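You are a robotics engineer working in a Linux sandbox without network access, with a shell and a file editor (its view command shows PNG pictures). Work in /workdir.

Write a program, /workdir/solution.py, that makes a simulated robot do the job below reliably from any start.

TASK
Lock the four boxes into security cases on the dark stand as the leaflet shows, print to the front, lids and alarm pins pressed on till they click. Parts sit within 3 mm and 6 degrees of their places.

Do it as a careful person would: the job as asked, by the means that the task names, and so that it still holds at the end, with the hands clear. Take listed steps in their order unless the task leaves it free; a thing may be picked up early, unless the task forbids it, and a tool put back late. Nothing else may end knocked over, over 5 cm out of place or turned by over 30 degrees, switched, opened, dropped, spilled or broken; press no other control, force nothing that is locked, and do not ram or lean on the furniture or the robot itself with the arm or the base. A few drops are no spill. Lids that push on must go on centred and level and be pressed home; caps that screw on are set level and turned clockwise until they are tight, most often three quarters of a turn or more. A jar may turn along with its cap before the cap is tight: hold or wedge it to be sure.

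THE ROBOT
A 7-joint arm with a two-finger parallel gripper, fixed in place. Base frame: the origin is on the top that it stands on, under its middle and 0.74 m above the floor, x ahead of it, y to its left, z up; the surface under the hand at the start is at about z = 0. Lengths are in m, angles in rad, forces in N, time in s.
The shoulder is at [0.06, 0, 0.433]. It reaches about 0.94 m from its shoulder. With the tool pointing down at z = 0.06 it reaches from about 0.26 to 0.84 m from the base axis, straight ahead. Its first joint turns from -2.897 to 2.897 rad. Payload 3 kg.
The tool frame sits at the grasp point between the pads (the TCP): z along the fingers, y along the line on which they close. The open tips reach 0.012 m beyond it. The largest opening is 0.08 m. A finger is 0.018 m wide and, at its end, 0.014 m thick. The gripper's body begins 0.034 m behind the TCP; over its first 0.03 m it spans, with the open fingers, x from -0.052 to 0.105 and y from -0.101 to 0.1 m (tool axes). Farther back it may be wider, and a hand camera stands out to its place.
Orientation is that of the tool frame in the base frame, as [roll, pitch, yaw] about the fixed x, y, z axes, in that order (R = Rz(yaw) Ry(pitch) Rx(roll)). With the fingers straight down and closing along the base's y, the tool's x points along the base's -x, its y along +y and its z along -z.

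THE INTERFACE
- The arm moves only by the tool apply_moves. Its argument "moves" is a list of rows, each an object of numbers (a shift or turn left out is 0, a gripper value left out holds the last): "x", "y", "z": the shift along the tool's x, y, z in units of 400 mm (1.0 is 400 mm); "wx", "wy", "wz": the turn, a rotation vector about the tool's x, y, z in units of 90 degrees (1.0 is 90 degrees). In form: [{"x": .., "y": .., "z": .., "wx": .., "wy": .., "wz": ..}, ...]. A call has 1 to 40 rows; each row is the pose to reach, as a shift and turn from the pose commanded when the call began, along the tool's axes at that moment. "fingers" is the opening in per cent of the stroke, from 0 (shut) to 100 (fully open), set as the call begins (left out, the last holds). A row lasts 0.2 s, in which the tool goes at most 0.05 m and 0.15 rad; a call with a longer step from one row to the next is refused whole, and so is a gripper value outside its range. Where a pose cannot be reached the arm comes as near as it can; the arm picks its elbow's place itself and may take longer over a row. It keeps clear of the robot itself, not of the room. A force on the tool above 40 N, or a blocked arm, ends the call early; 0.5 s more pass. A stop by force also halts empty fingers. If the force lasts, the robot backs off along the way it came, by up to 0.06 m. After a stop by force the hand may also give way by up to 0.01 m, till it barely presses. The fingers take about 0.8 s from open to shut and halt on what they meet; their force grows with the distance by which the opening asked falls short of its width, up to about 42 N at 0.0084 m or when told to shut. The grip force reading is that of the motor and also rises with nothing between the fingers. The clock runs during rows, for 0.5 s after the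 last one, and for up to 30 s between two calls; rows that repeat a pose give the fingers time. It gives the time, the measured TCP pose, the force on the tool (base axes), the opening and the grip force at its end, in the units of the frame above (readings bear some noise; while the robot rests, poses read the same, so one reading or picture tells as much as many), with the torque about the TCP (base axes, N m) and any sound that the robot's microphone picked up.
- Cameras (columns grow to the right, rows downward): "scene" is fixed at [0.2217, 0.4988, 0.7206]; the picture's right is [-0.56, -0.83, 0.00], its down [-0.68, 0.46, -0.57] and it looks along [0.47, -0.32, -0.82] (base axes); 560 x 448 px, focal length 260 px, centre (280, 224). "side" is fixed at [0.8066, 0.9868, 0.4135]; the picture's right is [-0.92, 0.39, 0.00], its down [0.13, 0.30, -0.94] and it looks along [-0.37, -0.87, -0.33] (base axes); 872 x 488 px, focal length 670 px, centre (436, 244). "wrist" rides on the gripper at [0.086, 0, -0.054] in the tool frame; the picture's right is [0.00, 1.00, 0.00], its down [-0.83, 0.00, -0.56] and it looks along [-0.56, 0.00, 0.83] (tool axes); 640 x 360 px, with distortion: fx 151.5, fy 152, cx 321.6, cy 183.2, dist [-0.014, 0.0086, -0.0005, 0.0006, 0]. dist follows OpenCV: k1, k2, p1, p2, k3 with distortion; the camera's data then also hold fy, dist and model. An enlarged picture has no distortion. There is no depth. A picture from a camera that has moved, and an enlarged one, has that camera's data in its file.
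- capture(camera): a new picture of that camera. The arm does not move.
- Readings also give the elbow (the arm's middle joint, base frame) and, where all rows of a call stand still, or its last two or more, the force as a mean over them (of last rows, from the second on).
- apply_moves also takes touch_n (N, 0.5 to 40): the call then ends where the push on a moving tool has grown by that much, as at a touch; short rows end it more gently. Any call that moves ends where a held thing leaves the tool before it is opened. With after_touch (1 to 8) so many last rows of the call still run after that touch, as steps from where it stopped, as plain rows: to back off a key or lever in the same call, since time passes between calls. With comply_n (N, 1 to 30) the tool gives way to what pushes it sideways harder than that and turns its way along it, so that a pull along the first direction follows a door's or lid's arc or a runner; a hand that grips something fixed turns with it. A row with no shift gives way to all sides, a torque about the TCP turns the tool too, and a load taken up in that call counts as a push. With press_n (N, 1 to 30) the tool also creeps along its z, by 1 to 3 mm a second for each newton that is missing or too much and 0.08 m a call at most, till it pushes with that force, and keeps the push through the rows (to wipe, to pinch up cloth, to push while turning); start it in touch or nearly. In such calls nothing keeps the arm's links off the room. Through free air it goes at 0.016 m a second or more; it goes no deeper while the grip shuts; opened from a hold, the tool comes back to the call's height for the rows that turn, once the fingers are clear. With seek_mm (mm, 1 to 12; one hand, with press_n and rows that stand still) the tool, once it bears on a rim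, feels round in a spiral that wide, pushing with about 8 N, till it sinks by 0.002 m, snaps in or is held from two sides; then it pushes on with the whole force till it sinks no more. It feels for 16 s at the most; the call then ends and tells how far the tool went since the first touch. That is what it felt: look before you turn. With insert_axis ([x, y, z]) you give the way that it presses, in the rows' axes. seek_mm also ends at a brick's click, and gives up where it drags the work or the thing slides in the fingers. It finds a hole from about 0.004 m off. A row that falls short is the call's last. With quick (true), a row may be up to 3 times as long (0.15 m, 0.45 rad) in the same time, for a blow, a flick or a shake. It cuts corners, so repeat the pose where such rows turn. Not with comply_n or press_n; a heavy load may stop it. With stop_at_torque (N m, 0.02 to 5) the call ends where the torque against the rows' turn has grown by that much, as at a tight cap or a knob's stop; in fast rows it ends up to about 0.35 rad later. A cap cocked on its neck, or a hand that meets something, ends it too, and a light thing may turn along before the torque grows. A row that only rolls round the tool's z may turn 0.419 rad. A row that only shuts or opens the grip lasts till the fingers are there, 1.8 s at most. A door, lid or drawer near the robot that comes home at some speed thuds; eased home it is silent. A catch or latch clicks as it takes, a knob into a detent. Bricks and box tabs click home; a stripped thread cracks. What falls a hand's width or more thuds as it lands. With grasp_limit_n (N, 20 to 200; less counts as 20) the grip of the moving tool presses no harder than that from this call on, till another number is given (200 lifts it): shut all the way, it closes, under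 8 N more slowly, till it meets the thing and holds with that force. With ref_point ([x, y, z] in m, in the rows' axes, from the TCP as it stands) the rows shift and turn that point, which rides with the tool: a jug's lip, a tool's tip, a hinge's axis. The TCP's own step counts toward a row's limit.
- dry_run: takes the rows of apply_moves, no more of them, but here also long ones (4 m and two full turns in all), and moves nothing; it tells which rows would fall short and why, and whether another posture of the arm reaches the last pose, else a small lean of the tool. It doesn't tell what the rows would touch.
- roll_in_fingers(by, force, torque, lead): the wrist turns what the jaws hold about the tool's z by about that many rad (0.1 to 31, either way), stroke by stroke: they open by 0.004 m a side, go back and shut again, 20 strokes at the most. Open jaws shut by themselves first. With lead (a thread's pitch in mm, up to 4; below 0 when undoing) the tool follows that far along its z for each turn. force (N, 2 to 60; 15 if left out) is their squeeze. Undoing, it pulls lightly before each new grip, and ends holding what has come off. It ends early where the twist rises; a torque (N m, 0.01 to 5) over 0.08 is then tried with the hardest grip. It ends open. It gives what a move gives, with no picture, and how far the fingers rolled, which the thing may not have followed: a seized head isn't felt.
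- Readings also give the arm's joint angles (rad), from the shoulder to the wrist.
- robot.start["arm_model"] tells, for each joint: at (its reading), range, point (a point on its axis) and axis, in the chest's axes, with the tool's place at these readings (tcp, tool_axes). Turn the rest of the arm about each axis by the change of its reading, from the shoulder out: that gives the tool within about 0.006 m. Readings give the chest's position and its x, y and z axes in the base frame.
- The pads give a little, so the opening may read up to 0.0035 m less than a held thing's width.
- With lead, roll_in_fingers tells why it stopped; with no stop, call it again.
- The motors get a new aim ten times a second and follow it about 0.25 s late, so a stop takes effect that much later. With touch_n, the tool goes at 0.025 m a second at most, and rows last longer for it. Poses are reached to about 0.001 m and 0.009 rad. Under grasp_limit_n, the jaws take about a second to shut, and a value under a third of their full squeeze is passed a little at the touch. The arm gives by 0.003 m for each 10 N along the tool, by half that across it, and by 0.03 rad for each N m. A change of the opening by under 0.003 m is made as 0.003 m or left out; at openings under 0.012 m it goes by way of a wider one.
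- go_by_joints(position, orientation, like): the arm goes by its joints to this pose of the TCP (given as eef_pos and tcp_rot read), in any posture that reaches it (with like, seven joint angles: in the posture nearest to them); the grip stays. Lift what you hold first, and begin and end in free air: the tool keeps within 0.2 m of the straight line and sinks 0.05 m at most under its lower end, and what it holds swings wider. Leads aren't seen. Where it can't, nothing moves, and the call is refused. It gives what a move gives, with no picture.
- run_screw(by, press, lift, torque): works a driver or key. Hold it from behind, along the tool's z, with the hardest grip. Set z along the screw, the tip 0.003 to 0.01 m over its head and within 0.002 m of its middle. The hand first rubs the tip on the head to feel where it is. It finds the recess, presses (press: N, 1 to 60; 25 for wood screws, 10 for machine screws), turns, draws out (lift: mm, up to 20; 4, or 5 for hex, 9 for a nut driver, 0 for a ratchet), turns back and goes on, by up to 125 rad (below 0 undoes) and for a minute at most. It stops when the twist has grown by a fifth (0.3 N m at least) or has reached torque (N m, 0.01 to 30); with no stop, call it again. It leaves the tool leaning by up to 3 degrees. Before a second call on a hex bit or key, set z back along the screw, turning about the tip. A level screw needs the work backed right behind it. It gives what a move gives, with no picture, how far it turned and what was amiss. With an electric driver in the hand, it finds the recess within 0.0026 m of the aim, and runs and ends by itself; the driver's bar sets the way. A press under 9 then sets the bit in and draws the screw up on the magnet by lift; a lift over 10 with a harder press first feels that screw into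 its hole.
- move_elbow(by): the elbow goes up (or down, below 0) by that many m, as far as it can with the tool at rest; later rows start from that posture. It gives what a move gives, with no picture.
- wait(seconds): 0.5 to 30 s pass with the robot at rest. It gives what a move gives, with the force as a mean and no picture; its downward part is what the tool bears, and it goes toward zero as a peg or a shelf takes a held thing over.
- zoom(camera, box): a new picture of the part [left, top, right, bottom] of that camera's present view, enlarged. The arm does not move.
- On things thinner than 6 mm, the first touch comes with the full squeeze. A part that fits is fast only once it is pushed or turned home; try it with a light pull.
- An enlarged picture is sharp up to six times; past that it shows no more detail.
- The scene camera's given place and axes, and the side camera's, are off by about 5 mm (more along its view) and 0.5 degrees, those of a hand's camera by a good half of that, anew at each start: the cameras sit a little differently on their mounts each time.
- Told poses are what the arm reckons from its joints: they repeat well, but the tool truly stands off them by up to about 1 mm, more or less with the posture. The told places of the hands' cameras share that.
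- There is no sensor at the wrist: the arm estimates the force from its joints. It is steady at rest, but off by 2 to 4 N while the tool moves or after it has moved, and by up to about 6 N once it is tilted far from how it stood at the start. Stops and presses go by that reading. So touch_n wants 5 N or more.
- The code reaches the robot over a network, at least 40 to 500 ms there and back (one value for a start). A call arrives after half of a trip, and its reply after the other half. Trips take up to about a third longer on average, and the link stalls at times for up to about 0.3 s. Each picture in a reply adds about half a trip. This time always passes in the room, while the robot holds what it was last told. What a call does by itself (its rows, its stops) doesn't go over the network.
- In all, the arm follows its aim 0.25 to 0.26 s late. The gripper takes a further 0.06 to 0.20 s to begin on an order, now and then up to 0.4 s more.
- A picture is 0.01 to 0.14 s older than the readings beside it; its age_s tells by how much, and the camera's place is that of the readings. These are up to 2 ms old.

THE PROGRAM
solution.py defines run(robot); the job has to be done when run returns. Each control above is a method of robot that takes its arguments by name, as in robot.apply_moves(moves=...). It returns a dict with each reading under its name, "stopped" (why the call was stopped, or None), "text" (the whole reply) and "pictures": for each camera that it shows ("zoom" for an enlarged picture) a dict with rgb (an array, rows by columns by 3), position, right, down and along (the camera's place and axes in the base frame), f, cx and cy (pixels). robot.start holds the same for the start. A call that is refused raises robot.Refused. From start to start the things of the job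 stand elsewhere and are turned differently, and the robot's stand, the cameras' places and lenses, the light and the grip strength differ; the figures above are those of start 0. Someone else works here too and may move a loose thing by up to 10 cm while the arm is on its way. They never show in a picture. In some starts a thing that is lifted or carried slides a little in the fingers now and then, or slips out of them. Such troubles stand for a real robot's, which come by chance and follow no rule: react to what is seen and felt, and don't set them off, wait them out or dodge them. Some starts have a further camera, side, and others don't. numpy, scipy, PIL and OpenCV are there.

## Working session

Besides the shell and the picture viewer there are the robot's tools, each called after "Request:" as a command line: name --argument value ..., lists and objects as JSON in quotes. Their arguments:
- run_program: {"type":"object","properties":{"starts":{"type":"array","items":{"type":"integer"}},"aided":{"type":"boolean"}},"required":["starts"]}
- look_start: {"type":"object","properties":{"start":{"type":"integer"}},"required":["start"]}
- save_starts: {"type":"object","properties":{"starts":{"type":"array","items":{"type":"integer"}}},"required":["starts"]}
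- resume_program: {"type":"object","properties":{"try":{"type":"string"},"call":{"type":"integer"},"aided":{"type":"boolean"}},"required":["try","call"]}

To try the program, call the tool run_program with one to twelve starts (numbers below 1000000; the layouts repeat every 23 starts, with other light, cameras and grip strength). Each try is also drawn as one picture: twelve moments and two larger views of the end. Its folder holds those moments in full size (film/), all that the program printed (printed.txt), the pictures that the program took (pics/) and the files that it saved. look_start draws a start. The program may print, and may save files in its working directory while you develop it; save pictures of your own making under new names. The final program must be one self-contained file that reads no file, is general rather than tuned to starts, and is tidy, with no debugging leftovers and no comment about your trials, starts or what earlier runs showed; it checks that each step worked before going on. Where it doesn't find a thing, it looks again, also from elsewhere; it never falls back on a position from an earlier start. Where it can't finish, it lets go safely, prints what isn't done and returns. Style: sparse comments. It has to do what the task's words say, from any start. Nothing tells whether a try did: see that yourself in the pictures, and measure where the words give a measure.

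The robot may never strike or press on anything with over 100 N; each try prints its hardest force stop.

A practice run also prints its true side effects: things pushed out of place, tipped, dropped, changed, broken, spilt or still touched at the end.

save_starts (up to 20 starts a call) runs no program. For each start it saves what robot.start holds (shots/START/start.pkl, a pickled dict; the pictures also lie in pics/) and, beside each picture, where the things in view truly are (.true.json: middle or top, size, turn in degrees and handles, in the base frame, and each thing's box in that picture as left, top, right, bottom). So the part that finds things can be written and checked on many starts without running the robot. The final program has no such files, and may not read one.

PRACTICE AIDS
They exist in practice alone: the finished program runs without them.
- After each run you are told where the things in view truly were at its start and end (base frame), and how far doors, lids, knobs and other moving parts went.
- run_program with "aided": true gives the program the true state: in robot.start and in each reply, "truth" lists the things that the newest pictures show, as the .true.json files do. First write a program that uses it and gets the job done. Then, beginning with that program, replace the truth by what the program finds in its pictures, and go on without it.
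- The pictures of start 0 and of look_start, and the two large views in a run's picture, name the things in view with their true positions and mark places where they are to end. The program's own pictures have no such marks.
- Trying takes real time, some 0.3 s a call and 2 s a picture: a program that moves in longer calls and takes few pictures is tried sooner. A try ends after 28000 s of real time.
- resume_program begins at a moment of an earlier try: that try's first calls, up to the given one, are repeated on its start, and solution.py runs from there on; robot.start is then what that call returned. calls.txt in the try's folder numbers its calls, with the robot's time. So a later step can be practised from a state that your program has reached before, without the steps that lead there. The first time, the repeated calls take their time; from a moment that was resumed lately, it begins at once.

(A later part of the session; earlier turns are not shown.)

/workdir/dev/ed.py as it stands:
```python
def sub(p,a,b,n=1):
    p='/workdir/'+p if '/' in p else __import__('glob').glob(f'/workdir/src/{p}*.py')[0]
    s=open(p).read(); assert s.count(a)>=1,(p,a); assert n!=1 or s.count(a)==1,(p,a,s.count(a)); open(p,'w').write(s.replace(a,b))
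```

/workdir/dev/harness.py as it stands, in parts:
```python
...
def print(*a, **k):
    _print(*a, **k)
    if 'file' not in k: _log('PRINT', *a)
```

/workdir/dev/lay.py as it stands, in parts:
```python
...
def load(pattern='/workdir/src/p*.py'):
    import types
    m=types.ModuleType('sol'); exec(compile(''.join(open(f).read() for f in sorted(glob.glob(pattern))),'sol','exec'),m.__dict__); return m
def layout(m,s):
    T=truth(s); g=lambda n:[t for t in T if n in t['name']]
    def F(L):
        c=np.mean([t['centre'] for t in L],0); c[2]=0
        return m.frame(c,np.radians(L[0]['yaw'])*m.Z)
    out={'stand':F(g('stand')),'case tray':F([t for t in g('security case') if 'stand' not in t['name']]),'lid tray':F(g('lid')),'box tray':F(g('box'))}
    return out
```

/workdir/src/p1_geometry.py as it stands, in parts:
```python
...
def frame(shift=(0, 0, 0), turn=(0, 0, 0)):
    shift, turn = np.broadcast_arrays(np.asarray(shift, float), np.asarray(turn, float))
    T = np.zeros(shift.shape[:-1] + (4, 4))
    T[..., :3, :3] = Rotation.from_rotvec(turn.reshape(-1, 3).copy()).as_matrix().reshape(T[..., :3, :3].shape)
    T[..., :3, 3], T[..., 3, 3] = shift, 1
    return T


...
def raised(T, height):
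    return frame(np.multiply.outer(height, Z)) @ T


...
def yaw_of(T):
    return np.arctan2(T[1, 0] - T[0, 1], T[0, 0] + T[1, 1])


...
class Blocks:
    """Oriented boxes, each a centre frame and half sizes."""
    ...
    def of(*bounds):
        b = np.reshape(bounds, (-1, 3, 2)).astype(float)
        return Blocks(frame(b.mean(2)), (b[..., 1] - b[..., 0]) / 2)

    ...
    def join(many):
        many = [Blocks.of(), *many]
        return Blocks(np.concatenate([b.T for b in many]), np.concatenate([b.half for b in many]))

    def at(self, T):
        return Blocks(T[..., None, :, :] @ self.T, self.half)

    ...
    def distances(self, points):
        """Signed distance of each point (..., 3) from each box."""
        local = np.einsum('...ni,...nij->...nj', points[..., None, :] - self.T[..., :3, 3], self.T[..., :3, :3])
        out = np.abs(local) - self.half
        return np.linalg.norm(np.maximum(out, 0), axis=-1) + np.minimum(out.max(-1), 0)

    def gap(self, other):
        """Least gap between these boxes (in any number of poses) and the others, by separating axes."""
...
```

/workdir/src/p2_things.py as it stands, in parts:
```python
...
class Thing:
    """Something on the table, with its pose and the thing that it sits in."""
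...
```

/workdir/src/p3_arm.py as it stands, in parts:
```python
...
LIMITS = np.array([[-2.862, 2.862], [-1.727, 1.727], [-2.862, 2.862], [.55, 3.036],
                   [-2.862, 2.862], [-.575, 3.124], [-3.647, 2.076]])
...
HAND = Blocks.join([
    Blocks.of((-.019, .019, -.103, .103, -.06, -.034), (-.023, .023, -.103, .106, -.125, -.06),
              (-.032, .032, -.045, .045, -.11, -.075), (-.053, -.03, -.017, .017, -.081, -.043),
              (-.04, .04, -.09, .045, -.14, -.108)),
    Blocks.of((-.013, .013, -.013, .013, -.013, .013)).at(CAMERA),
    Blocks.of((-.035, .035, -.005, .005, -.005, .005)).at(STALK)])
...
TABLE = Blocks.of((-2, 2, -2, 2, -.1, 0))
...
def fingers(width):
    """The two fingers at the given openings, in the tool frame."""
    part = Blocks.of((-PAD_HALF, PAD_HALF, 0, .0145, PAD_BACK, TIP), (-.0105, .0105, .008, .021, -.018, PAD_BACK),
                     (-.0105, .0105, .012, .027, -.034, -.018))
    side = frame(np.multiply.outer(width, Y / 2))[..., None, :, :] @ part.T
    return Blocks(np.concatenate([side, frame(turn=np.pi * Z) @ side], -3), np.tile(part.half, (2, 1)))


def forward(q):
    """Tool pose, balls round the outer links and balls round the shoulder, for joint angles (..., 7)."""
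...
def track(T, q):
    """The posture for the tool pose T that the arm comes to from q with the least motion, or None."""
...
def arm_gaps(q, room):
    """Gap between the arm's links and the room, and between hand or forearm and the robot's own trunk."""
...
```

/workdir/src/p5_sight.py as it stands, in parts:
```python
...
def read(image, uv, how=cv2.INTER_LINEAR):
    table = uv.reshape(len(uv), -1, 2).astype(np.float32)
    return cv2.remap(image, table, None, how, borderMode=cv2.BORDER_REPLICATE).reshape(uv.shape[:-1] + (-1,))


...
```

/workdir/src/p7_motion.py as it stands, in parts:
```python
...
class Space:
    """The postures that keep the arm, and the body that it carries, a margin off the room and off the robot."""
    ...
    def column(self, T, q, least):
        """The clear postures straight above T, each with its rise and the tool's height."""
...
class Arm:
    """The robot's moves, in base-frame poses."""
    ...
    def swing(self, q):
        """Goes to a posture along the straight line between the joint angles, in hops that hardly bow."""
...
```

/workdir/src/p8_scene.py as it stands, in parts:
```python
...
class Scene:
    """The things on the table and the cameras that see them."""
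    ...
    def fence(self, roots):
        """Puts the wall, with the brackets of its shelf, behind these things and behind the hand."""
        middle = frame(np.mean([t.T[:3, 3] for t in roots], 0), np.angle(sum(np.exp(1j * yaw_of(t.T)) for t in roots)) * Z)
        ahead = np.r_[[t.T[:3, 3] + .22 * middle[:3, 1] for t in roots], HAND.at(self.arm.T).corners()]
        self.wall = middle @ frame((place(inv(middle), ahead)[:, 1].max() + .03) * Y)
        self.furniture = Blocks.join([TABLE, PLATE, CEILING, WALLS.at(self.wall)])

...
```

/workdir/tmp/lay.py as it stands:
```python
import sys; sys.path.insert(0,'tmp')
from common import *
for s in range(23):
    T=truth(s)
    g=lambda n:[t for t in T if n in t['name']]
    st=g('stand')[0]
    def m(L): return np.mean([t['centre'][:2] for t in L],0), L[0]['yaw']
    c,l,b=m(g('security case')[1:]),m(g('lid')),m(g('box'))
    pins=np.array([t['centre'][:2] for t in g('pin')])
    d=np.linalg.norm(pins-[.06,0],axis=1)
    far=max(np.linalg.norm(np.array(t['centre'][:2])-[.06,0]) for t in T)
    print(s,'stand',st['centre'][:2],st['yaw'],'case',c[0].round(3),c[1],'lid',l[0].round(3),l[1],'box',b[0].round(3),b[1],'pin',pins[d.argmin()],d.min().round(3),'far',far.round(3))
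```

View /workdir/runs/018_start63/pics/000_scene.png

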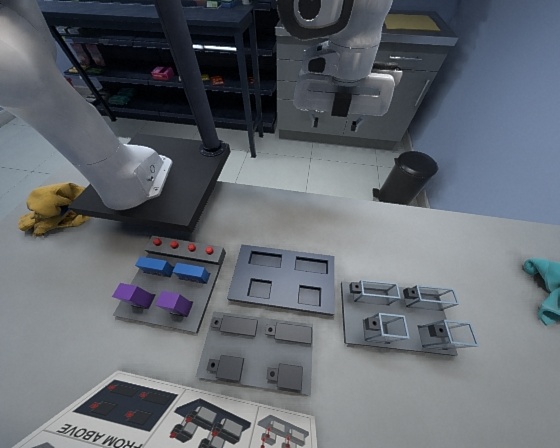

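View /workdir/runs/018_start63/pics/000_side.png

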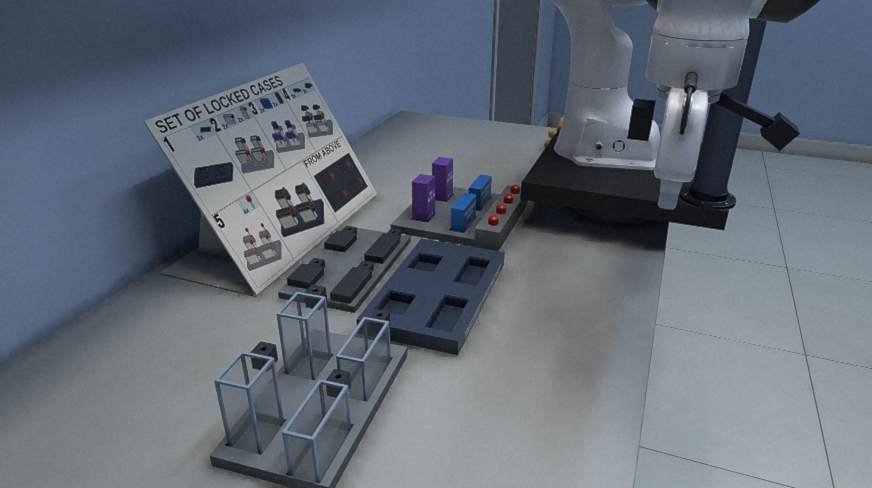

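```bash
cd /workdir && cat runs/018_start63/calls.txt; ls dev; cat dev/harness.py; cat dev/fakes.sh; cat dev/fake.py | head -120
```

```text
1 2.6 s apply_moves
2 34.4 s apply_moves
P1.pkl
aided.py
build.sh
bx.py
cal.py
dd.py
dims.py
drops.py
dsheet.py
ed.py
fake.py
fakes.sh
geo.py
h1.py
h2.py
h3.py
harness.py
lay.py
lg.sh
lidtest.py
m1.py
m2.py
m3.py
m4.py
m5.py
main.py
pics.py
pk.py
plan_test.py
pn.py
probe.py
rehunt.py
rooms.py
s1.py
s2.py
sc.py
show.py
st.py
sum.sh
t10.py
t11.py
t12.py
t13.py
t14.py
t15.py
t16.py
t17.py
t18.py
t9.py
tests.py
v1.py
v2.py
v3.py
view.py
w2.py
wall.py


# ======== development harness
import pickle as _pk, time as _time
_LOG = open('log.txt', 'w'); _REC = []; _Z = [0]
np.set_printoptions(suppress=True, linewidth=200)
def _log(*a):
    print(*a, file=_LOG); _LOG.flush()
def _d(A, B):
    D = inv(A) @ B
    return np.r_[D[:3, 3] * 1e3, turn_of(D) * 1e3].round(1)
def _w(A, B):
    return np.r_[(B - A)[:3, 3] * 1e3, turn_of(B @ inv(A)) * 1e3].round(1)
class _Robot:
    def __init__(s, r): s.r = r; s.start = r.start; s.Refused = r.Refused; s.n = 0; s.last = r.start; s.truth = r.start.get('truth')
    def __getattr__(s, name):
        def call(**kw):
            s.n += 1
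            try: rep = getattr(s.r, name)(**kw)
            except s.r.Refused as e:
                _log(f'  #{s.n} {name} REFUSED', e); raise
            if name == 'zoom':
                _Z[0] += 1; s.truth = rep.get('truth')
                rep['pictures']['zoom']['index'] = _Z[0]
            elif 'time_s' in rep:
                s.last = rep
                extra = [l for l in rep['text'].split('\n') if l.split(':')[0] not in ('time_s', 'eef_pos', 'tcp_rot', 'wrist_force', 'ft_torque', 'grip_width', 'gripper_force', 'joint angles', 'elbow', 'chest position', 'chest axes', 'mean force', 'stopped') and not l.startswith(('joints allow', 'stops so far', 'hardest press'))]
                if extra or rep['stopped']: _log(f'  #{s.n} EXTRA', rep['stopped'], extra)
            return rep
        return call
_follow, _swing, _locate, _vinit = Arm.follow, Arm.swing, locate, View.__init__
def _f(self, poses, opening=None, **o):
    ok = None
    try:
        ok = _follow(self, poses, opening, **o)
        return ok
    finally:
        _log(f'  #{self.robot.n} t{self.robot.last["time_s"]:.0f} n{len(poses)} z{poses[-1][2,3]*1e3:.1f}', '' if opening is None else f'o{opening*1e3:.0f}', '' if ok else 'FAIL', _w(poses[-1], self.T), 'F', self.force.round(0), f'w{self.width*1e3:.1f}', *o.values())
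def _s(self, q):
    try: _swing(self, q)
    finally: _log(f'  #{self.robot.n} t{self.robot.last["time_s"]:.0f} swing', (self.T[:3,3]*1e3).round(), q.round(1), 'dq', np.abs(q - self.q).max().round(2), f'w{self.width*1e3:.1f}')
def _vi(self, picture, correction=np.eye(4), hand=Blocks.of()):
    _vinit(self, picture, correction, hand); self.index = picture.get('index'); self.correction = correction
def locate(view, kind, T, spread, hiders, pivot=None):
    R, score = _locate(view, kind, T, spread, hiders, pivot)
    if spread[1] == .0012: return R, score
    P = T if pivot is None else pivot
    _log(f'  see[{view.index}] {kind.name} {score:.2f}', _d(P, R @ inv(T) @ P), f'f{view.f:.0f}', (R[:3, 3]*1e3).round(1), round(np.degrees(yaw_of(R)), 1))
    _REC.append(dict(index=view.index, correction=view.correction, kind=kind.name, T=T, R=R, score=score, spread=spread, hiders=(hiders.T, hiders.half), pivot=pivot, edges=kind.edges, solids=(kind.solids.T, kind.solids.half), rounds=kind.rounds))
    return R, score
Arm.follow, Arm.swing, View.__init__ = _f, _s, _vi
def _wrap(cls, name, fmt):
    old = getattr(cls, name)
    def new(self, *a, **k):
        t0 = _time.process_time(); _log(f'{name}', fmt(self, *a, **k)); r = old(self, *a, **k); dt = _time.process_time() - t0
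        if dt > 2: _log(f'  ({name} cpu {dt:.1f})')
        return r
    setattr(cls, name, new)
_wrap(Job, 'pick', lambda s, p: f'{p.part.kind.name} cost {p.cost:.2f} tcp {(p.grip[:3, 3] * 1e3).round()} x {p.grip[:3, 0].round(2)}' + ('' if p.step.final else f' ASIDE up {p.step.home()[2, :3].round(1)} at {(p.step.home()[:3, 3] * 1e3).round()}'))
_fh = Scene.find_held
def _find_held(self, view, part, trust):
    T, P, acc, got = part.T, self.arm.T, self.accept, []
    self.accept = lambda t, R, s: got.append((R, s)) or acc(t, R, s)
    try: ok = _fh(self, view, part, trust)
    finally: del self.accept
    R, score = got[0]; kind = part.kind; hiders = self.hiders(view, part)
    _log(f'  held[{view.index}] {kind.name} {score:.2f}', _d(P, R @ inv(T) @ P), ok)
    _REC.append(dict(index=view.index, correction=view.correction, kind=kind.name, T=T, R=R, score=score, spread=(.011, .0006, .011, .012, .28, .012), hiders=(hiders.T, hiders.half), pivot=P, edges=kind.edges, solids=(kind.solids.T, kind.solids.half), rounds=kind.rounds))
    return ok
Scene.find_held = _find_held
_wrap(Job, 'put', lambda s, *a: '')
_wrap(Scene, 'review', lambda s, *a: '')
_wrap(Planner, 'regrasp', lambda s, p, *a: f'{p.kind.name} direct {a[1].cost if len(a) > 1 else None}')
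_wrap(Job, 'push_home', lambda s, p, *a: p.kind.name)
_wrap(Scene, 'search_round', lambda s, p, c, *a: f'{p.kind.name} {(c * 1e3).round()}')
_hunt = hunt; _HUNTS = []
def hunt(clues, kind, solids, centre, radius, ceiling, guesses):
    t0 = _time.process_time(); T, score = _hunt(clues, kind, solids, centre, radius, ceiling, guesses)
    _log(f'  HUNT {[c.view.index for c in clues]} {kind.name} {score:.2f} at', (place(T, kind.hull.T[0, :3, 3]) * 1e3).round(), 'up', T[2, :3].round(2), f'ceil {ceiling:.3f} cpu {_time.process_time() - t0:.0f}')
    for c in clues:
        _REC.append(dict(index=c.view.index, correction=c.view.correction, kind=kind.name, T=T, R=T, score=score, hiders=(c.hiders.T, c.hiders.half), edges=kind.edges, solids=(kind.solids.T, kind.solids.half), rounds=kind.rounds, hand=(c.view.hand.T, c.view.hand.half), hunt=(centre, radius, ceiling, guesses), state=_state(_JOB[0]), pivot=None))
    return T, score
_JOB = []; _jinit = Job.__init__
def _ji(self, robot):
    _jinit(self, robot); _JOB.append(self)
Job.__init__ = _ji
_KINDS = {k.name: k for k in [*ORDER, STAND, LEAFLET, *TRAYS]}
_STATES = {}
def _state(job):
    sc = job.scene
    return dict(things=[(t.kind.name, t.T.tolist(), sc.things.index(t.seat) if t.seat else None, {k: v for k, v in vars(t).items() if isinstance(v, (bool, int))}) for t in sc.things], correction=sc.correction.tolist(), mount=sc.mount.tolist())
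def _restore(job, st):
    sc = job.scene; sc.things = [Thing(_KINDS[n], np.array(T)) for n, T, _, _ in st['things']]
    for t, (_, _, k, flags) in zip(sc.things, st['things']):
        t.seat = None if k is None else sc.things[k]; vars(t).update(flags)
    sc.correction, sc.mount = np.array(st['correction']), np.array(st['mount'])
    sc.stand, sc.leaflet = sc.things[:2]; sc.trays = {t.kind.name: t for t in sc.things if t.kind in TRAYS}
_advance = Job.advance
def _adv(self):
    _STATES[self.arm.robot.n] = _state(self); _log(f'== advance after call {self.arm.robot.n}')
    return _advance(self)
Job.advance = _adv
_print = print
def print(*a, **k):
    _print(*a, **k)
    if 'file' not in k: _log('PRINT', *a)
#!/bin/bash
export OMP_NUM_THREADS=1 OPENBLAS_NUM_THREADS=1
cd /workdir; echo "$@" | tr ' ' '\n' | xargs -P2 -n1 timeout 280 python3 dev/fake.py 2>&1 | grep -v '^done\|^TROUBLE'
"""kinematic stand-in for the robot, to catch exceptions and try the planner: no vision"""
import sys,time; sys.path.insert(0,'/workdir/dev')
from lay import *
import os
D=f'/tmp/fk{os.getpid()}'; os.makedirs(D,exist_ok=True); os.chdir(D)
import types
def go(s):
    m=types.ModuleType('sol'); exec(compile(open('/workdir/solution.py').read(),'/workdir/solution.py','exec'),m.__dict__)
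    Rot=m.Rotation
    class R:
        class Refused(Exception): pass
        def __init__(r):
            r.start=dict(start(s)); r.start['truth']=truth(s); r.q=np.array(r.start['joint angles']); r.T=m.forward(r.q)[0]; r.w=.08; r.t=0; r.last_open=.08
        def rep(r,text=''): return dict(eef_pos=r.T[:3,3],tcp_rot=Rot.from_matrix(r.T[:3,:3]).as_euler('xyz'),wrist_force=np.zeros(3),grip_width=r.w,stopped=None,text=text or 'time_s: 0',time_s=r.t,**{'joint angles':r.q})
        def apply_moves(r,moves,fingers=None,**k):
            assert 1<=len(moves)<=40
            T0=r.T; P=T0
            for mv in moves:
                T=T0@m.frame([mv[a]*.4 for a in 'xyz'],[mv['w'+a]*np.pi/2 for a in 'xyz']); d,a=m.apart(P,T); assert d<.05 and a<.15,(d,a); P=T
                q=m.track(T,r.q)
                if q is None or np.abs(q-r.q).max()>.6: print('   unreachable row',T[:3,3].round(3)); break
                r.q,r.T=q,T; r.t+=.2
            r.t+=.8
            if fingers is None and 'touch_n' not in k and len(moves)<=3 and moves[-1]['z']>.005: return r.rep('heard: snap')
            if fingers is not None:
                r.w=fingers*.0008 if fingers else r.hold(); r.last_open=r.w
            return r.rep()
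        def hold(r): return r.last_open-.012 if r.last_open<.0799 else .072
        def go_by_joints(r,position,orientation,like):
            r.t+=1.2+np.abs(r.q-like).max()*1.3; r.q=np.array(like); r.T=m.forward(r.q)[0]; return r.rep()
        def zoom(r,camera,box):
            r.t+=.6; p=dict(r.start['pictures']['wrist']); p['rgb']=p['rgb'][:20,:20]; return dict(pictures=dict(zoom=p),text='')
    m._locate=lambda view,kind,T,*a:(T,1); m.Scene.find_held=lambda *a:True; m.Scene.calibrate=lambda *a:True
    LL=layout(m,s); LL['leaflet']=LL['lid tray']@m.frame((.1,.075,0))
    def seek(self,root,*a): self.shift(root,LL[root.kind.name]); return 1
    m.Scene.seek=seek
    m.View.__init__.__globals__['edge_field']=lambda im:(im[...,:2],1)
    r=R(); t0=time.time()
    m._print=lambda *a,**k: print(*a,**k) if 'file' in k or not str(a[0]).startswith('All') else None
    m.run(r); out=''
    L=open('log.txt').read().split('\n'); open(f'/tmp/fk/log{s}.txt','w').write('\n'.join(L))
    print(s,out,'robot s',round(r.t),'cpu',round(time.time()-t0),'swings',sum('swing' in l for l in L),' '.join(l.split('cost ')[1].split()[0]+'A'*('ASIDE' in l) for l in L if 'cost ' in l),flush=True)
for s in map(int,sys.argv[1:]): go(s)
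```

```bash
cd /workdir && cat dev/lay.py; cat dev/main.py; cat dev/build.sh; cat dev/ed.py; python3 - <<'E'
import pickle
print(open('runs/018_start63/printed.txt').read())
E
```

```text
import sys,glob; sys.path.insert(0,'/workdir/tmp')
from common import truth,start
import numpy as np
def load(pattern='/workdir/src/p*.py'):
    import types
    m=types.ModuleType('sol'); exec(compile(''.join(open(f).read() for f in sorted(glob.glob(pattern))),'sol','exec'),m.__dict__); return m
def layout(m,s):
    T=truth(s); g=lambda n:[t for t in T if n in t['name']]
    def F(L):
        c=np.mean([t['centre'] for t in L],0); c[2]=0
        return m.frame(c,np.radians(L[0]['yaw'])*m.Z)
    out={'stand':F(g('stand')),'case tray':F([t for t in g('security case') if 'stand' not in t['name']]),'lid tray':F(g('lid')),'box tray':F(g('box'))}
    return out
_run = run
def run(robot):
    try: _run(_Robot(robot))
    finally:
        import resource; _log('peak MB', resource.getrusage(resource.RUSAGE_SELF).ru_maxrss // 1024, resource.getrlimit(resource.RLIMIT_AS))
        _log('correction', _d(np.eye(4), _JOB[-1].scene.correction))
        _pk.dump(_REC, open('rec.pkl', 'wb')); _pk.dump(_STATES, open('states.pkl', 'wb'))
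#!/bin/bash
# build.sh final | dev [extra files]
cd /workdir
if [ "$1" = final ]; then cat src/p*.py > solution.py; else shift; cat src/p*.py dev/harness.py "$@" > solution.py; fi
python3 -c "import ast;ast.parse(open('solution.py').read())" && wc -l solution.py
def sub(p,a,b,n=1):
    p='/workdir/'+p if '/' in p else __import__('glob').glob(f'/workdir/src/{p}*.py')[0]
    s=open(p).read(); assert s.count(a)>=1,(p,a); assert n!=1 or s.count(a)==1,(p,a,s.count(a)); open(p,'w').write(s.replace(a,b))
not found: case tray
Not in place: 2 x wide case, 2 x tall case, 2 x tall box, 2 x wide box, 2 x wide lid, 2 x tall lid, 4 x pin.
```

Request:
save_starts --starts '[63]'

```text
shots/63: start.pkl, pics/000_scene.true.json, pics/000_wrist.true.json, pics/000_side.true.json
```

```bash
cd /workdir && cat tmp/common.py && cat > dev/t19.py <<'E'
"""offline: the survey's first look-again, for a start"""
import sys; sys.path.insert(0,'/workdir/dev')
from lay import *
m=load(); s=int(sys.argv[1]); st=start(s)
np.set_printoptions(suppress=True,precision=3,linewidth=160)
LL=layout(m,s)
for k,T in LL.items(): print(k,T[:3,3],round(np.degrees(m.yaw_of(T)),1))
class R:
    class Refused(Exception): pass
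    start=st
arm=m.Arm(R); sc=m.Scene(R,arm); print('tcp',arm.T[:3,3],'q',arm.q)
roots=[m.Thing(m.STAND,LL[k]) for k in ('stand','box tray','lid tray')]
sc.fence(roots); print('wall',sc.wall[:3,3],np.degrees(m.yaw_of(sc.wall)))
room=m.Blocks.join([sc.furniture,m.TABLE.at(m.frame(.27*m.Z))])
body=m.Blocks.join([m.HAND,m.fingers(.08)])
q=m.track(m.raised(arm.T,max(.32-arm.T[2,3],.001)),arm.q)
print('arm gaps',m.arm_gaps(q,room)); T,outer,_=m.forward(q)
print((room.distances(outer[...,:3])-outer[...,3:]))
for k in range(len(room.half)): print(k,body.at(T).gap(m.Blocks(room.T[k:k+1],room.half[k:k+1])))
print('column',len(m.Space(room,body,.004).column(T,q,0)))
E
python3 dev/t19.py 63
```

```text
import json, pickle, numpy as np, cv2
def truth(s):
    T={}
    for c in ['scene','wrist','side']:
        try:
            for t in json.load(open(f'/workdir/shots/{s}/pics/000_{c}.true.json'))['things']:
                T[(t['name'],tuple(t['centre']))]=t
        except Exception as e: pass
    return list(T.values())
def start(s): return pickle.load(open(f'/workdir/shots/{s}/start.pkl','rb'))
def ray(p,u,v):
    d=np.array(p['along'])+np.array(p['right'])*(u-p['cx'])/p['f']+np.array(p['down'])*(v-p['cy'])/p['f']
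    return np.array(p['position']),d
def onz(p,u,v,z):
    o,d=ray(p,u,v); return o+d*(z-o[2])/d[2]
def proj(p,X):
    X=np.atleast_2d(X)-np.array(p['position'])
    z=X@p['along']
    return np.c_[p['cx']+p['f']*(X@p['right'])/z,p['cy']+p['f']*(X@p['down'])/z]
stand [0.207 0.476 0.   ] -88.0
case tray [0.253 0.753 0.   ] -86.0
lid tray [0.377 0.448 0.   ] -87.0
box tray [0.285 0.195 0.   ] -90.0
tcp [-0.096  0.545  0.269] q [ 2.231  0.304 -0.386  2.15   0.171  0.717  1.731]
wall [0.629 0.383 0.   ] -88.33329571956082
arm gaps (np.float64(-0.009944765676067245), np.float64(0.25060937628765745))
[[ 0.477  0.426  0.485  0.19   0.283  0.655  0.521  0.207]
 [ 0.477  0.419  0.478  0.174  0.283  0.729  0.593  0.207]
 [ 0.537  0.452  0.493  0.12   0.235  0.735  0.59   0.267]
 [ 0.593  0.494  0.52   0.082  0.197  0.72   0.571  0.323]
 [ 0.625  0.518  0.53   0.033  0.119  0.618  0.468  0.355]
 [ 0.477  0.448  0.516  0.233  0.283  0.663  0.528  0.207]
 [ 0.527  0.514  0.582  0.28   0.243  0.675  0.532  0.257]
 [ 0.481  0.477  0.55   0.279  0.287  0.674  0.54   0.211]
 [ 0.426  0.434  0.514  0.279  0.342  0.674  0.554  0.156]
 [ 0.662  0.552  0.537 -0.01   0.078  0.627  0.477  0.392]
 [ 0.671  0.561  0.547  0.086  0.069  0.53   0.38   0.401]
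 [ 0.559  0.449  0.434  0.102  0.181  0.544  0.396  0.289]]
0 0.3079683566282466
1 0.24394779173856423
2 0.3371468695584792
3 0.22202826833188988
4 0.39998877373454633
5 0.6667439084189913
6 0.5167439084189913
7 0.03796835662824645
column 0
```

```bash
cd /workdir/dev && python3 - <<'E'
from ed import sub
sub('p7','''    def travel(self, T, q, least, room, load=Blocks.of()):
        """Goes over everything in the room to a place at least so high above T, where the posture would be q."""
        body = Blocks.join([HAND, fingers(self.width), load])
''','''    def back_away(self, room, body):
        """Turns the joints a little, to take the links away from whatever they are close to."""
        options = self.q + np.random.default_rng(0).uniform(-.2, .2, (200, 7))
        paths = np.linspace(self.q, options.clip(LIMITS[:, 0] + .05, LIMITS[:, 1] - .05), 6, axis=1)
        gaps = np.minimum(*arm_gaps(paths, room))
        for k in np.argsort(-gaps[:, -1]):
            if gaps[k].argmin() == 0 and body.at(forward(paths[k])[0]).gap(room).min() > .01:
                return self.swing(paths[k, -1])

    def travel(self, T, q, least, room, load=Blocks.of()):
        """Goes over everything in the room to a place at least so high above T, where the posture would be q."""
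        body = Blocks.join([HAND, fingers(self.width), load])
        if min(arm_gaps(self.q, room)) < .004:
            self.back_away(room, body)
''')
sub('p8','centre, radius = .3 * X, .72','centre, radius = .15 * X, .84')
E
```

```text
(no output)
```

Request:
save_starts --starts '[1000,1001,1002,1003,1004,1005,1006,1007,1008,1009,1010,1011,1012,1013,1014,1015,1016,1017,1018,1019]'

```text
shots/1000: start.pkl, pics/000_scene.true.json, pics/000_wrist.true.json, pics/000_side.true.json
shots/1001: start.pkl, pics/000_scene.true.json, pics/000_wrist.true.json, pics/000_side.true.json
shots/1002: start.pkl, pics/000_scene.true.json, pics/000_wrist.true.json, pics/000_side.true.json
shots/1003: start.pkl, pics/000_scene.true.json, pics/000_wrist.true.json, pics/000_side.true.json
shots/1004: start.pkl, pics/000_scene.true.json, pics/000_wrist.true.json, pics/000_side.true.json
shots/1005: start.pkl, pics/000_scene.true.json, pics/000_wrist.true.json, pics/000_side.true.json
shots/1006: start.pkl, pics/000_scene.true.json, pics/000_wrist.true.json, pics/000_side.true.json
shots/1007: start.pkl, pics/000_scene.true.json, pics/000_wrist.true.json, pics/000_side.true.json
shots/1008: start.pkl, pics/000_scene.true.json, pics/000_wrist.true.json, pics/000_side.true.json
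shots/1009: start.pkl, pics/000_scene.true.json, pics/000_wrist.true.json, pics/000_side.true.json
shots/1010: start.pkl, pics/000_scene.true.json, pics/000_wrist.true.json, pics/000_side.true.json
shots/1011: start.pkl, pics/000_scene.true.json, pics/000_wrist.true.json, pics/000_side.true.json
shots/1012: start.pkl, pics/000_scene.true.json, pics/000_wrist.true.json, pics/000_side.true.json
shots/1013: start.pkl, pics/000_scene.true.json, pics/000_wrist.true.json, pics/000_side.true.json
shots/1014: start.pkl, pics/000_scene.true.json, pics/000_wrist.true.json, pics/000_side.true.json
shots/1015: start.pkl, pics/000_scene.true.json, pics/000_wrist.true.json, pics/000_side.true.json
shots/1016: start.pkl, pics/000_scene.true.json, pics/000_wrist.true.json, pics/000_side.true.json
shots/1017: start.pkl, pics/000_scene.true.json, pics/000_wrist.true.json, pics/000_side.true.json
shots/1018: start.pkl, pics/000_scene.true.json, pics/000_wrist.true.json, pics/000_side.true.json
shots/1019: start.pkl, pics/000_scene.true.json, pics/000_wrist.true.json, pics/000_side.true.json
```

Request:
save_starts --starts '[1020,1021,1022,1023,1024,1025,1026,1027,1028,1029,1030,1031,1032,1033,1034,1035,1036,1037,1038,1039]'

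```text
shots/1020: start.pkl, pics/000_scene.true.json, pics/000_wrist.true.json, pics/000_side.true.json
shots/1021: start.pkl, pics/000_scene.true.json, pics/000_wrist.true.json, pics/000_side.true.json
shots/1022: start.pkl, pics/000_scene.true.json, pics/000_wrist.true.json, pics/000_side.true.json
shots/1023: start.pkl, pics/000_scene.true.json, pics/000_wrist.true.json, pics/000_side.true.json
shots/1024: start.pkl, pics/000_scene.true.json, pics/000_wrist.true.json, pics/000_side.true.json
shots/1025: start.pkl, pics/000_scene.true.json, pics/000_wrist.true.json, pics/000_side.true.json
shots/1026: start.pkl, pics/000_scene.true.json, pics/000_wrist.true.json, pics/000_side.true.json
shots/1027: start.pkl, pics/000_scene.true.json, pics/000_wrist.true.json, pics/000_side.true.json
shots/1028: start.pkl, pics/000_scene.true.json, pics/000_wrist.true.json, pics/000_side.true.json
shots/1029: start.pkl, pics/000_scene.true.json, pics/000_wrist.true.json, pics/000_side.true.json
shots/1030: start.pkl, pics/000_scene.true.json, pics/000_wrist.true.json, pics/000_side.true.json
shots/1031: start.pkl, pics/000_scene.true.json, pics/000_wrist.true.json, pics/000_side.true.json
shots/1032: start.pkl, pics/000_scene.true.json, pics/000_wrist.true.json, pics/000_side.true.json
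shots/1033: start.pkl, pics/000_scene.true.json, pics/000_wrist.true.json, pics/000_side.true.json
shots/1034: start.pkl, pics/000_scene.true.json, pics/000_wrist.true.json, pics/000_side.true.json
shots/1035: start.pkl, pics/000_scene.true.json, pics/000_wrist.true.json, pics/000_side.true.json
shots/1036: start.pkl, pics/000_scene.true.json, pics/000_wrist.true.json, pics/000_side.true.json
shots/1037: start.pkl, pics/000_scene.true.json, pics/000_wrist.true.json, pics/000_side.true.json
shots/1038: start.pkl, pics/000_scene.true.json, pics/000_wrist.true.json, pics/000_side.true.json
shots/1039: start.pkl, pics/000_scene.true.json, pics/000_wrist.true.json, pics/000_side.true.json
```

Request:
save_starts --starts '[1040,1041,1042,1043,1044,1045,1046,1047,1048,1049,1050,1051,1052,1053,1054,1055,1056,1057,1058,1059]'

```text
shots/1040: start.pkl, pics/000_scene.true.json, pics/000_wrist.true.json, pics/000_side.true.json
shots/1041: start.pkl, pics/000_scene.true.json, pics/000_wrist.true.json, pics/000_side.true.json
shots/1042: start.pkl, pics/000_scene.true.json, pics/000_wrist.true.json, pics/000_side.true.json
shots/1043: start.pkl, pics/000_scene.true.json, pics/000_wrist.true.json, pics/000_side.true.json
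shots/1044: start.pkl, pics/000_scene.true.json, pics/000_wrist.true.json, pics/000_side.true.json
shots/1045: start.pkl, pics/000_scene.true.json, pics/000_wrist.true.json, pics/000_side.true.json
shots/1046: start.pkl, pics/000_scene.true.json, pics/000_wrist.true.json, pics/000_side.true.json
shots/1047: start.pkl, pics/000_scene.true.json, pics/000_wrist.true.json, pics/000_side.true.json
shots/1048: start.pkl, pics/000_scene.true.json, pics/000_wrist.true.json, pics/000_side.true.json
shots/1049: start.pkl, pics/000_scene.true.json, pics/000_wrist.true.json, pics/000_side.true.json
shots/1050: start.pkl, pics/000_scene.true.json, pics/000_wrist.true.json, pics/000_side.true.json
shots/1051: start.pkl, pics/000_scene.true.json, pics/000_wrist.true.json, pics/000_side.true.json
shots/1052: start.pkl, pics/000_scene.true.json, pics/000_wrist.true.json, pics/000_side.true.json
shots/1053: start.pkl, pics/000_scene.true.json, pics/000_wrist.true.json, pics/000_side.true.json
shots/1054: start.pkl, pics/000_scene.true.json, pics/000_wrist.true.json, pics/000_side.true.json
shots/1055: start.pkl, pics/000_scene.true.json, pics/000_wrist.true.json, pics/000_side.true.json
shots/1056: start.pkl, pics/000_scene.true.json, pics/000_wrist.true.json, pics/000_side.true.json
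shots/1057: start.pkl, pics/000_scene.true.json, pics/000_wrist.true.json, pics/000_side.true.json
shots/1058: start.pkl, pics/000_scene.true.json, pics/000_wrist.true.json, pics/000_side.true.json
shots/1059: start.pkl, pics/000_scene.true.json, pics/000_wrist.true.json, pics/000_side.true.json
```

```bash
cd /workdir && cat > dev/t20.py <<'E'
import sys; sys.path.insert(0,'/workdir/dev')
from lay import *
import os
m=load(); np.set_printoptions(suppress=True,precision=3,linewidth=200)
S=sorted(int(d) for d in os.listdir('/workdir/shots'))
S.sort(key=lambda s:(s%23,s))
for s in S:
    st=start(s)
    try: LL=layout(m,s)
    except Exception as e: print(s,'no truth',e); continue
    class R:
        class Refused(Exception): pass
        start=st
    arm=m.Arm(R); sc=m.Scene(R,arm)
    sc.fence([m.Thing(m.STAND,T) for T in LL.values()])
    room=m.Blocks.join([sc.furniture,m.TABLE.at(m.frame(.27*m.Z))])
    q=m.track(m.raised(arm.T,max(.32-arm.T[2,3],.001)),arm.q)
    body=m.Blocks.join([m.HAND,m.fingers(.08)])
    T=m.forward(q)[0]
    print(s%23,s,'stand',LL['stand'][:2,3],'tcp',arm.T[:3,3],'q',arm.q.round(1),np.array(m.arm_gaps(q,room)),round(float(body.at(T).gap(room)),3),'col',len(m.Space(room,body,.018).column(T,q,0)),list(st['pictures'])[2:])
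E
python3 dev/t20.py 2>&1 | cut -c1-170
```

```text
0 0 stand [0.472 0.194] tcp [0.445 0.026 0.346] q [ 0.  -0.4  0.   2.7  0.   0.8  0.1] [0.042 0.154] 0.065 col 13 ['side']
0 1012 stand [0.472 0.194] tcp [0.247 0.399 0.27 ] q [ 1.1 -0.   0.   2.6  0.   0.6  1.1] [0.042 0.177] 0.038 col 14 ['side']
0 1035 stand [0.472 0.194] tcp [0.521 0.09  0.35 ] q [ 0.2 -0.1  0.   2.4  0.   0.8  0.2] [0.043 0.195] 0.069 col 12 ['side']
0 1058 stand [0.472 0.194] tcp [0.485 0.001 0.321] q [ 0.  -0.2  0.   2.6  0.   0.7  0. ] [0.041 0.17 ] 0.04 col 14 ['side']
1 1 stand [ 0.429 -0.199] tcp [ 0.136 -0.456  0.307] q [-1.4 -0.1 -0.   2.5  0.   0.7 -1.4] [0.045 0.188] 0.038 col 4 ['side']
1 1013 stand [ 0.429 -0.199] tcp [ 0.47  -0.12   0.323] q [ 0.3 -0.2 -0.6  2.6 -0.2  0.7 -0.2] [0.037 0.188] 0.042 col 15 ['side']
1 1036 stand [ 0.429 -0.199] tcp [ 0.481 -0.057  0.295] q [ 0.2 -0.1 -0.4  2.6 -0.1  0.7 -0.1] [0.038 0.182] 0.038 col 14 ['side']
1 1059 stand [ 0.429 -0.199] tcp [ 0.467 -0.14   0.331] q [ 0.3 -0.3 -0.7  2.6 -0.2  0.8 -0.2] [0.037 0.188] 0.05 col 14 ['side']
2 2 stand [ 0.406 -0.212] tcp [ 0.323 -0.429  0.322] q [-1.   0.  -0.   2.3  0.   0.8 -1. ] [0.053 0.209] 0.041 col 12 ['side']
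2 1014 stand [ 0.406 -0.212] tcp [ 0.266 -0.359  0.33 ] q [-1.  -0.2 -0.   2.6 -0.   0.8 -1. ] [0.04  0.166] 0.049 col 14 ['side']
2 1037 stand [ 0.406 -0.212] tcp [ 0.376 -0.293  0.345] q [-0.7 -0.2 -0.   2.6 -0.   0.8 -0.7] [0.04  0.177] 0.064 col 12 ['side']
3 3 stand [0.493 0.169] tcp [ 0.501 -0.208  0.31 ] q [-0.4  0.  -0.   2.4  0.   0.7 -0.4] [0.044 0.201] 0.038 col 3 ['side']
3 1015 stand [0.493 0.169] tcp [0.482 0.052 0.327] q [ 0.1 -0.2  0.   2.6  0.   0.7  0.1] [0.04 0.17] 0.046 col 14 ['side']
3 1038 stand [0.493 0.169] tcp [ 0.479 -0.077  0.303] q [ 0.3 -0.2 -0.4  2.6 -0.1  0.7 -0.1] [0.038 0.184] 0.038 col 15 ['side']
4 4 stand [0.185 0.459] tcp [0.398 0.293 0.252] q [ 0.7  0.   0.   2.6 -0.   0.5  0.7] [0.043 0.18 ] 0.038 col 14 ['side']
4 1016 stand [0.185 0.459] tcp [0.445 0.236 0.335] q [ 0.5 -0.1  0.1  2.5  0.   0.8  0.5] [0.031 0.183] 0.054 col 2 ['side']
4 1039 stand [0.185 0.459] tcp [0.53  0.165 0.252] q [ 0.3  0.2 -0.   2.4  0.   0.6  0.3] [0.039 0.206] 0.031 col 3 ['side']
5 5 stand [ 0.427 -0.194] tcp [ 0.331 -0.431  0.3  ] q [-1.   0.1 -0.   2.3  0.   0.7 -1. ] [0.055 0.212] 0.038 col 13 ['side']
5 1017 stand [ 0.427 -0.194] tcp [ 0.332 -0.405  0.323] q [-1.  -0.  -0.   2.4  0.   0.8 -1. ] [0.049 0.202] 0.042 col 12 ['side']
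5 1040 stand [ 0.427 -0.194] tcp [0.481 0.059 0.34 ] q [ 0.1 -0.2  0.   2.6  0.   0.8  0.1] [0.04  0.171] 0.059 col 13 ['side']
6 6 stand [0.47  0.201] tcp [0.339 0.281 0.261] q [ 0.8 -0.1  0.   2.7  0.   0.5  0.8] [0.04  0.154] 0.038 col 15 ['side']
6 1018 stand [0.47  0.201] tcp [0.457 0.323 0.295] q [ 0.7  0.1  0.   2.3 -0.   0.7  0.7] [0.055 0.212] 0.038 col 14 ['side']
6 1041 stand [0.469 0.201] tcp [ 0.477 -0.14   0.284] q [-0.3 -0.1 -0.   2.6 -0.   0.6 -0.3] [0.042 0.177] 0.038 col 4 ['side']
7 7 stand [0.231 0.478] tcp [0.452 0.33  0.338] q [0.7 0.  0.  2.3 0.  0.8 0.7] [0.043 0.215] 0.057 col 5 ['side']
7 1019 stand [0.231 0.478] tcp [0.168 0.376 0.297] q [ 1.3 -0.2  0.   2.7  0.   0.7  1.3] [0.04  0.152] 0.038 col 15 ['side']
7 1042 stand [0.231 0.478] tcp [0.361 0.347 0.255] q [ 0.8  0.1  0.   2.5 -0.   0.6  0.9] [0.045 0.186] 0.038 col 14 ['side']
8 8 stand [ 0.412 -0.198] tcp [ 0.195 -0.353  0.341] q [-1.2 -0.4  0.   2.7  0.   0.8 -1.2] [0.043 0.15 ] 0.06 col 12 ['side']
8 1020 stand [ 0.412 -0.198] tcp [0.491 0.048 0.297] q [ 0.1 -0.1  0.1  2.6  0.   0.7  0.1] [0.041 0.172] 0.038 col 14 ['side']
8 1043 stand [ 0.412 -0.198] tcp [ 0.468 -0.083  0.287] q [ 0.4 -0.2 -0.7  2.7 -0.2  0.6 -0.1] [0.037 0.179] 0.038 col 15 ['side']
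9 9 stand [ 0.275 -0.022] tcp [0.473 0.106 0.337] q [ 0.2 -0.2  0.   2.6  0.   0.8  0.2] [0.04  0.172] 0.056 col 13 ['side']
9 1021 stand [ 0.275 -0.022] tcp [0.432 0.076 0.353] q [ 0.2 -0.4  0.   2.7  0.   0.8  0.2] [0.044 0.153] 0.072 col 13 ['side']
9 1044 stand [ 0.275 -0.022] tcp [0.494 0.169 0.317] q [ 0.3 -0.1  0.   2.5  0.   0.7  0.4] [0.045 0.188] 0.038 col 14 ['side']
10 10 stand [0.463 0.178] tcp [0.368 0.355 0.34 ] q [ 0.8 -0.1  0.1  2.4  0.   0.8  0.8] [0.044 0.193] 0.059 col 12 ['side']
10 1022 stand [0.463 0.178] tcp [0.37  0.325 0.35 ] q [ 0.8 -0.2  0.   2.5  0.   0.8  0.8] [0.041 0.185] 0.069 col 12 ['side']
10 1045 stand [0.463 0.178] tcp [ 0.454 -0.173  0.347] q [ 0.2 -0.3 -0.6  2.6 -0.2  0.8 -0.3] [0.021 0.193] 0.066 col 1 ['side']
11 11 stand [ 0.421 -0.204] tcp [ 0.079 -0.388  0.297] q [-1.5 -0.2 -0.   2.7 -0.   0.6 -1.5] [0.041 0.151] 0.038 col 13 ['side']
11 1000 stand [ 0.421 -0.204] tcp [ 0.14  -0.506  0.276] q [-1.4  0.1 -0.   2.3  0.   0.7 -1.4] [0.043 0.213] 0.03 col 3 ['side']
11 1023 stand [ 0.421 -0.204] tcp [0.481 0.063 0.266] q [ 0.1 -0.1  0.   2.6  0.   0.6  0.1] [0.041 0.168] 0.038 col 14 ['side']
11 1046 stand [ 0.421 -0.204] tcp [ 0.394 -0.284  0.342] q [-0.7 -0.2 -0.   2.5 -0.   0.8 -0.7] [0.041 0.18 ] 0.061 col 12 ['side']
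12 12 stand [ 0.422 -0.202] tcp [ 0.461 -0.006  0.294] q [-0.  -0.2 -0.   2.7 -0.   0.6 -0. ] [0.04  0.158] 0.038 col 15 ['side']
12 1001 stand [ 0.422 -0.202] tcp [ 0.343 -0.366  0.265] q [-0.9  0.  -0.   2.5  0.   0.6 -0.9] [0.045 0.19 ] 0.038 col 14 ['side']
12 1024 stand [ 0.422 -0.202] tcp [ 0.32  -0.365  0.266] q [-1.  -0.   0.   2.6  0.   0.6 -1. ] [0.043 0.181] 0.038 col 14 ['side']
12 1047 stand [ 0.422 -0.202] tcp [ 0.456 -0.167  0.342] q [ 0.2 -0.3 -0.6  2.6 -0.2  0.8 -0.2] [0.037 0.191] 0.061 col 13 ['side']
13 13 stand [0.45 0.15] tcp [0.449 0.278 0.331] q [ 0.6 -0.1  0.   2.4  0.   0.8  0.6] [0.046 0.196] 0.05 col 13 ['side']
13 1002 stand [0.45 0.15] tcp [0.494 0.263 0.308] q [ 0.5  0.1  0.   2.3 -0.   0.7  0.5] [0.054 0.21 ] 0.038 col 14 ['side']
13 1025 stand [0.45 0.15] tcp [0.416 0.25  0.26 ] q [ 0.6 -0.   0.   2.6  0.   0.6  0.6] [0.042 0.174] 0.038 col 14 ['side']
13 1048 stand [0.45 0.15] tcp [0.542 0.079 0.245] q [ 0.2  0.1 -0.   2.4  0.   0.6  0.2] [0.05  0.201] 0.038 col 14 ['side']
14 14 stand [0.195 0.458] tcp [-0.001  0.499  0.275] q [ 2.   0.1 -0.3  2.4  0.1  0.7  1.7] [0.044 0.217] 0.038 col 14 ['side']
14 1003 stand [0.195 0.458] tcp [0.175 0.365 0.244] q [ 1.2 -0.1  0.   2.8  0.   0.5  1.3] [0.041 0.148] 0.038 col 15 ['side']
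14 1026 stand [0.195 0.458] tcp [0.268 0.416 0.291] q [ 1.1 -0.   0.   2.5  0.   0.7  1.1] [0.045 0.189] 0.038 col 14 ['side']
14 1049 stand [0.195 0.458] tcp [0.484 0.223 0.267] q [0.5 0.1 0.  2.5 0.  0.6 0.5] [0.043 0.196] 0.038 col 3 ['side']
15 15 stand [ 0.359 -0.228] tcp [ 0.3   -0.329  0.319] q [-0.9 -0.2  0.   2.7  0.   0.7 -0.9] [0.04 0.16] 0.038 col 14 ['side']
15 1004 stand [ 0.359 -0.228] tcp [ 0.358 -0.215  0.328] q [-0.6 -0.4  0.   2.8  0.   0.8 -0.6] [0.043 0.143] 0.047 col 15 ['side']
15 1027 stand [ 0.359 -0.228] tcp [0.486 0.034 0.292] q [ 0.  -0.1  0.1  2.6  0.   0.6  0.1] [0.041 0.169] 0.038 col 14 ['side']
15 1050 stand [ 0.359 -0.228] tcp [ 0.25  -0.486  0.302] q [-1.2  0.1 -0.   2.3  0.   0.7 -1.2] [0.044 0.218] 0.038 col 3 ['side']
16 16 stand [0.458 0.187] tcp [0.351 0.354 0.296] q [ 0.8 -0.   0.   2.5  0.   0.7  0.9] [0.044 0.185] 0.038 col 14 ['side']
16 1005 stand [0.458 0.187] tcp [0.347 0.389 0.34 ] q [ 0.9 -0.1  0.   2.4  0.   0.8  0.9] [0.046 0.2  ] 0.058 col 12 ['side']
16 1028 stand [0.458 0.187] tcp [0.476 0.281 0.316] q [ 0.6  0.   0.   2.4 -0.   0.8  0.6] [0.053 0.207] 0.038 col 14 ['side']
16 1051 stand [0.458 0.187] tcp [0.385 0.372 0.29 ] q [ 0.8  0.1  0.   2.4 -0.   0.7  0.9] [0.051 0.204] 0.038 col 14 ['side']
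17 17 stand [0.208 0.476] tcp [0.417 0.251 0.258] q [ 0.6 -0.   0.   2.6  0.   0.5  0.6] [0.042 0.175] 0.038 col 14 ['side']
17 63 stand [0.207 0.476] tcp [-0.096  0.545  0.269] q [ 2.2  0.3 -0.4  2.2  0.2  0.7  1.7] [-0.01   0.251] 0.038 col 0 ['side']
17 1006 stand [0.208 0.476] tcp [0.423 0.365 0.283] q [0.8 0.1 0.  2.3 0.  0.7 0.8] [0.056 0.214] 0.038 col 13 ['side']
17 1029 stand [0.207 0.476] tcp [0.462 0.298 0.33 ] q [ 0.6 -0.   0.   2.4  0.   0.8  0.6] [0.035 0.207] 0.049 col 2 ['side']
17 1052 stand [0.207 0.476] tcp [-0.054  0.378  0.289] q [ 1.2 -0.3  0.7  2.7  0.3  0.7  1.6] [-0.051  0.134] 0.038 col 0 ['side']
18 18 stand [0.458 0.143] tcp [ 0.529 -0.157  0.26 ] q [-1.   0.2  0.6  2.4 -0.2  0.6 -0.2] [0.043 0.183] 0.038 col 3 ['side']
18 1007 stand [0.458 0.143] tcp [ 0.409 -0.249  0.251] q [-0.6 -0.  -0.   2.6  0.   0.5 -0.6] [0.041 0.171] 0.038 col 3 ['side']
18 1030 stand [0.458 0.143] tcp [0.344 0.391 0.322] q [ 0.9 -0.   0.   2.4  0.   0.8  0.9] [0.048 0.198] 0.041 col 13 ['side']
18 1053 stand [0.458 0.143] tcp [ 0.449 -0.182  0.303] q [ 0.7 -0.3 -1.1  2.6 -0.4  0.7 -0.1] [0.043 0.159] 0.038 col 4 ['side']
19 19 stand [0.463 0.194] tcp [0.287 0.391 0.269] q [ 1.  -0.   0.   2.6  0.   0.6  1. ] [0.044 0.183] 0.038 col 14 ['side']
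19 1008 stand [0.463 0.194] tcp [ 0.493 -0.017  0.289] q [ 0.2 -0.1 -0.3  2.6 -0.   0.6 -0. ] [0.04  0.182] 0.038 col 14 ['side']
19 1031 stand [0.463 0.194] tcp [ 0.557 -0.056  0.251] q [-0.2  0.2  0.1  2.4 -0.   0.6 -0.1] [0.052 0.202] 0.038 col 13 ['side']
19 1054 stand [0.463 0.194] tcp [ 0.492 -0.116  0.333] q [ 0.4 -0.2 -0.7  2.5 -0.2  0.8 -0.1] [0.038 0.197] 0.052 col 12 ['side']
20 20 stand [ 0.365 -0.186] tcp [ 0.43  -0.287  0.268] q [-0.6  0.  -0.   2.5  0.   0.6 -0.7] [0.046 0.192] 0.038 col 14 ['side']
20 1009 stand [ 0.365 -0.186] tcp [ 0.482 -0.052  0.274] q [ 0.7 -0.1 -0.9  2.6 -0.2  0.6  0. ] [0.038 0.177] 0.038 col 16 ['side']
20 1032 stand [ 0.365 -0.186] tcp [ 0.386 -0.203  0.318] q [-0.5 -0.3 -0.   2.7 -0.   0.7 -0.6] [0.041 0.15 ] 0.038 col 15 ['side']
20 1055 stand [ 0.365 -0.186] tcp [ 0.393 -0.185  0.322] q [-0.5 -0.3 -0.   2.7 -0.   0.7 -0.5] [0.041 0.149] 0.041 col 15 ['side']
21 21 stand [0.222 0.475] tcp [0.364 0.368 0.261] q [ 0.9  0.1  0.   2.5 -0.   0.6  0.9] [0.047 0.195] 0.038 col 14 ['side']
21 1010 stand [0.222 0.475] tcp [-0.011  0.472  0.297] q [ 1.7 -0.   0.   2.5  0.   0.7  1.7] [0.037 0.195] 0.038 col 14 ['side']
21 1033 stand [0.222 0.475] tcp [0.085 0.475 0.272] q [ 1.5  0.   0.   2.5 -0.   0.6  1.5] [0.047 0.194] 0.038 col 14 ['side']
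21 1056 stand [0.222 0.475] tcp [0.329 0.316 0.248] q [ 0.8 -0.   0.   2.7  0.   0.5  0.9] [0.04  0.163] 0.038 col 14 ['side']
22 22 stand [ 0.37  -0.218] tcp [ 0.464 -0.142  0.339] q [ 0.2 -0.3 -0.5  2.6 -0.2  0.8 -0.2] [0.037 0.191] 0.058 col 13 ['side']
22 1011 stand [ 0.37  -0.218] tcp [ 0.455 -0.183  0.303] q [-0.4 -0.1 -0.   2.6 -0.   0.7 -0.4] [0.042 0.175] 0.038 col 14 ['side']
22 1034 stand [ 0.37  -0.218] tcp [ 0.372 -0.322  0.332] q [-0.8 -0.2 -0.   2.5 -0.   0.8 -0.8] [0.042 0.183] 0.051 col 13 ['side']
22 1057 stand [ 0.37  -0.218] tcp [ 0.483 -0.038  0.272] q [ 0.3 -0.1 -0.4  2.6 -0.1  0.6 -0. ] [0.038 0.183] 0.038 col 15 ['side']
```

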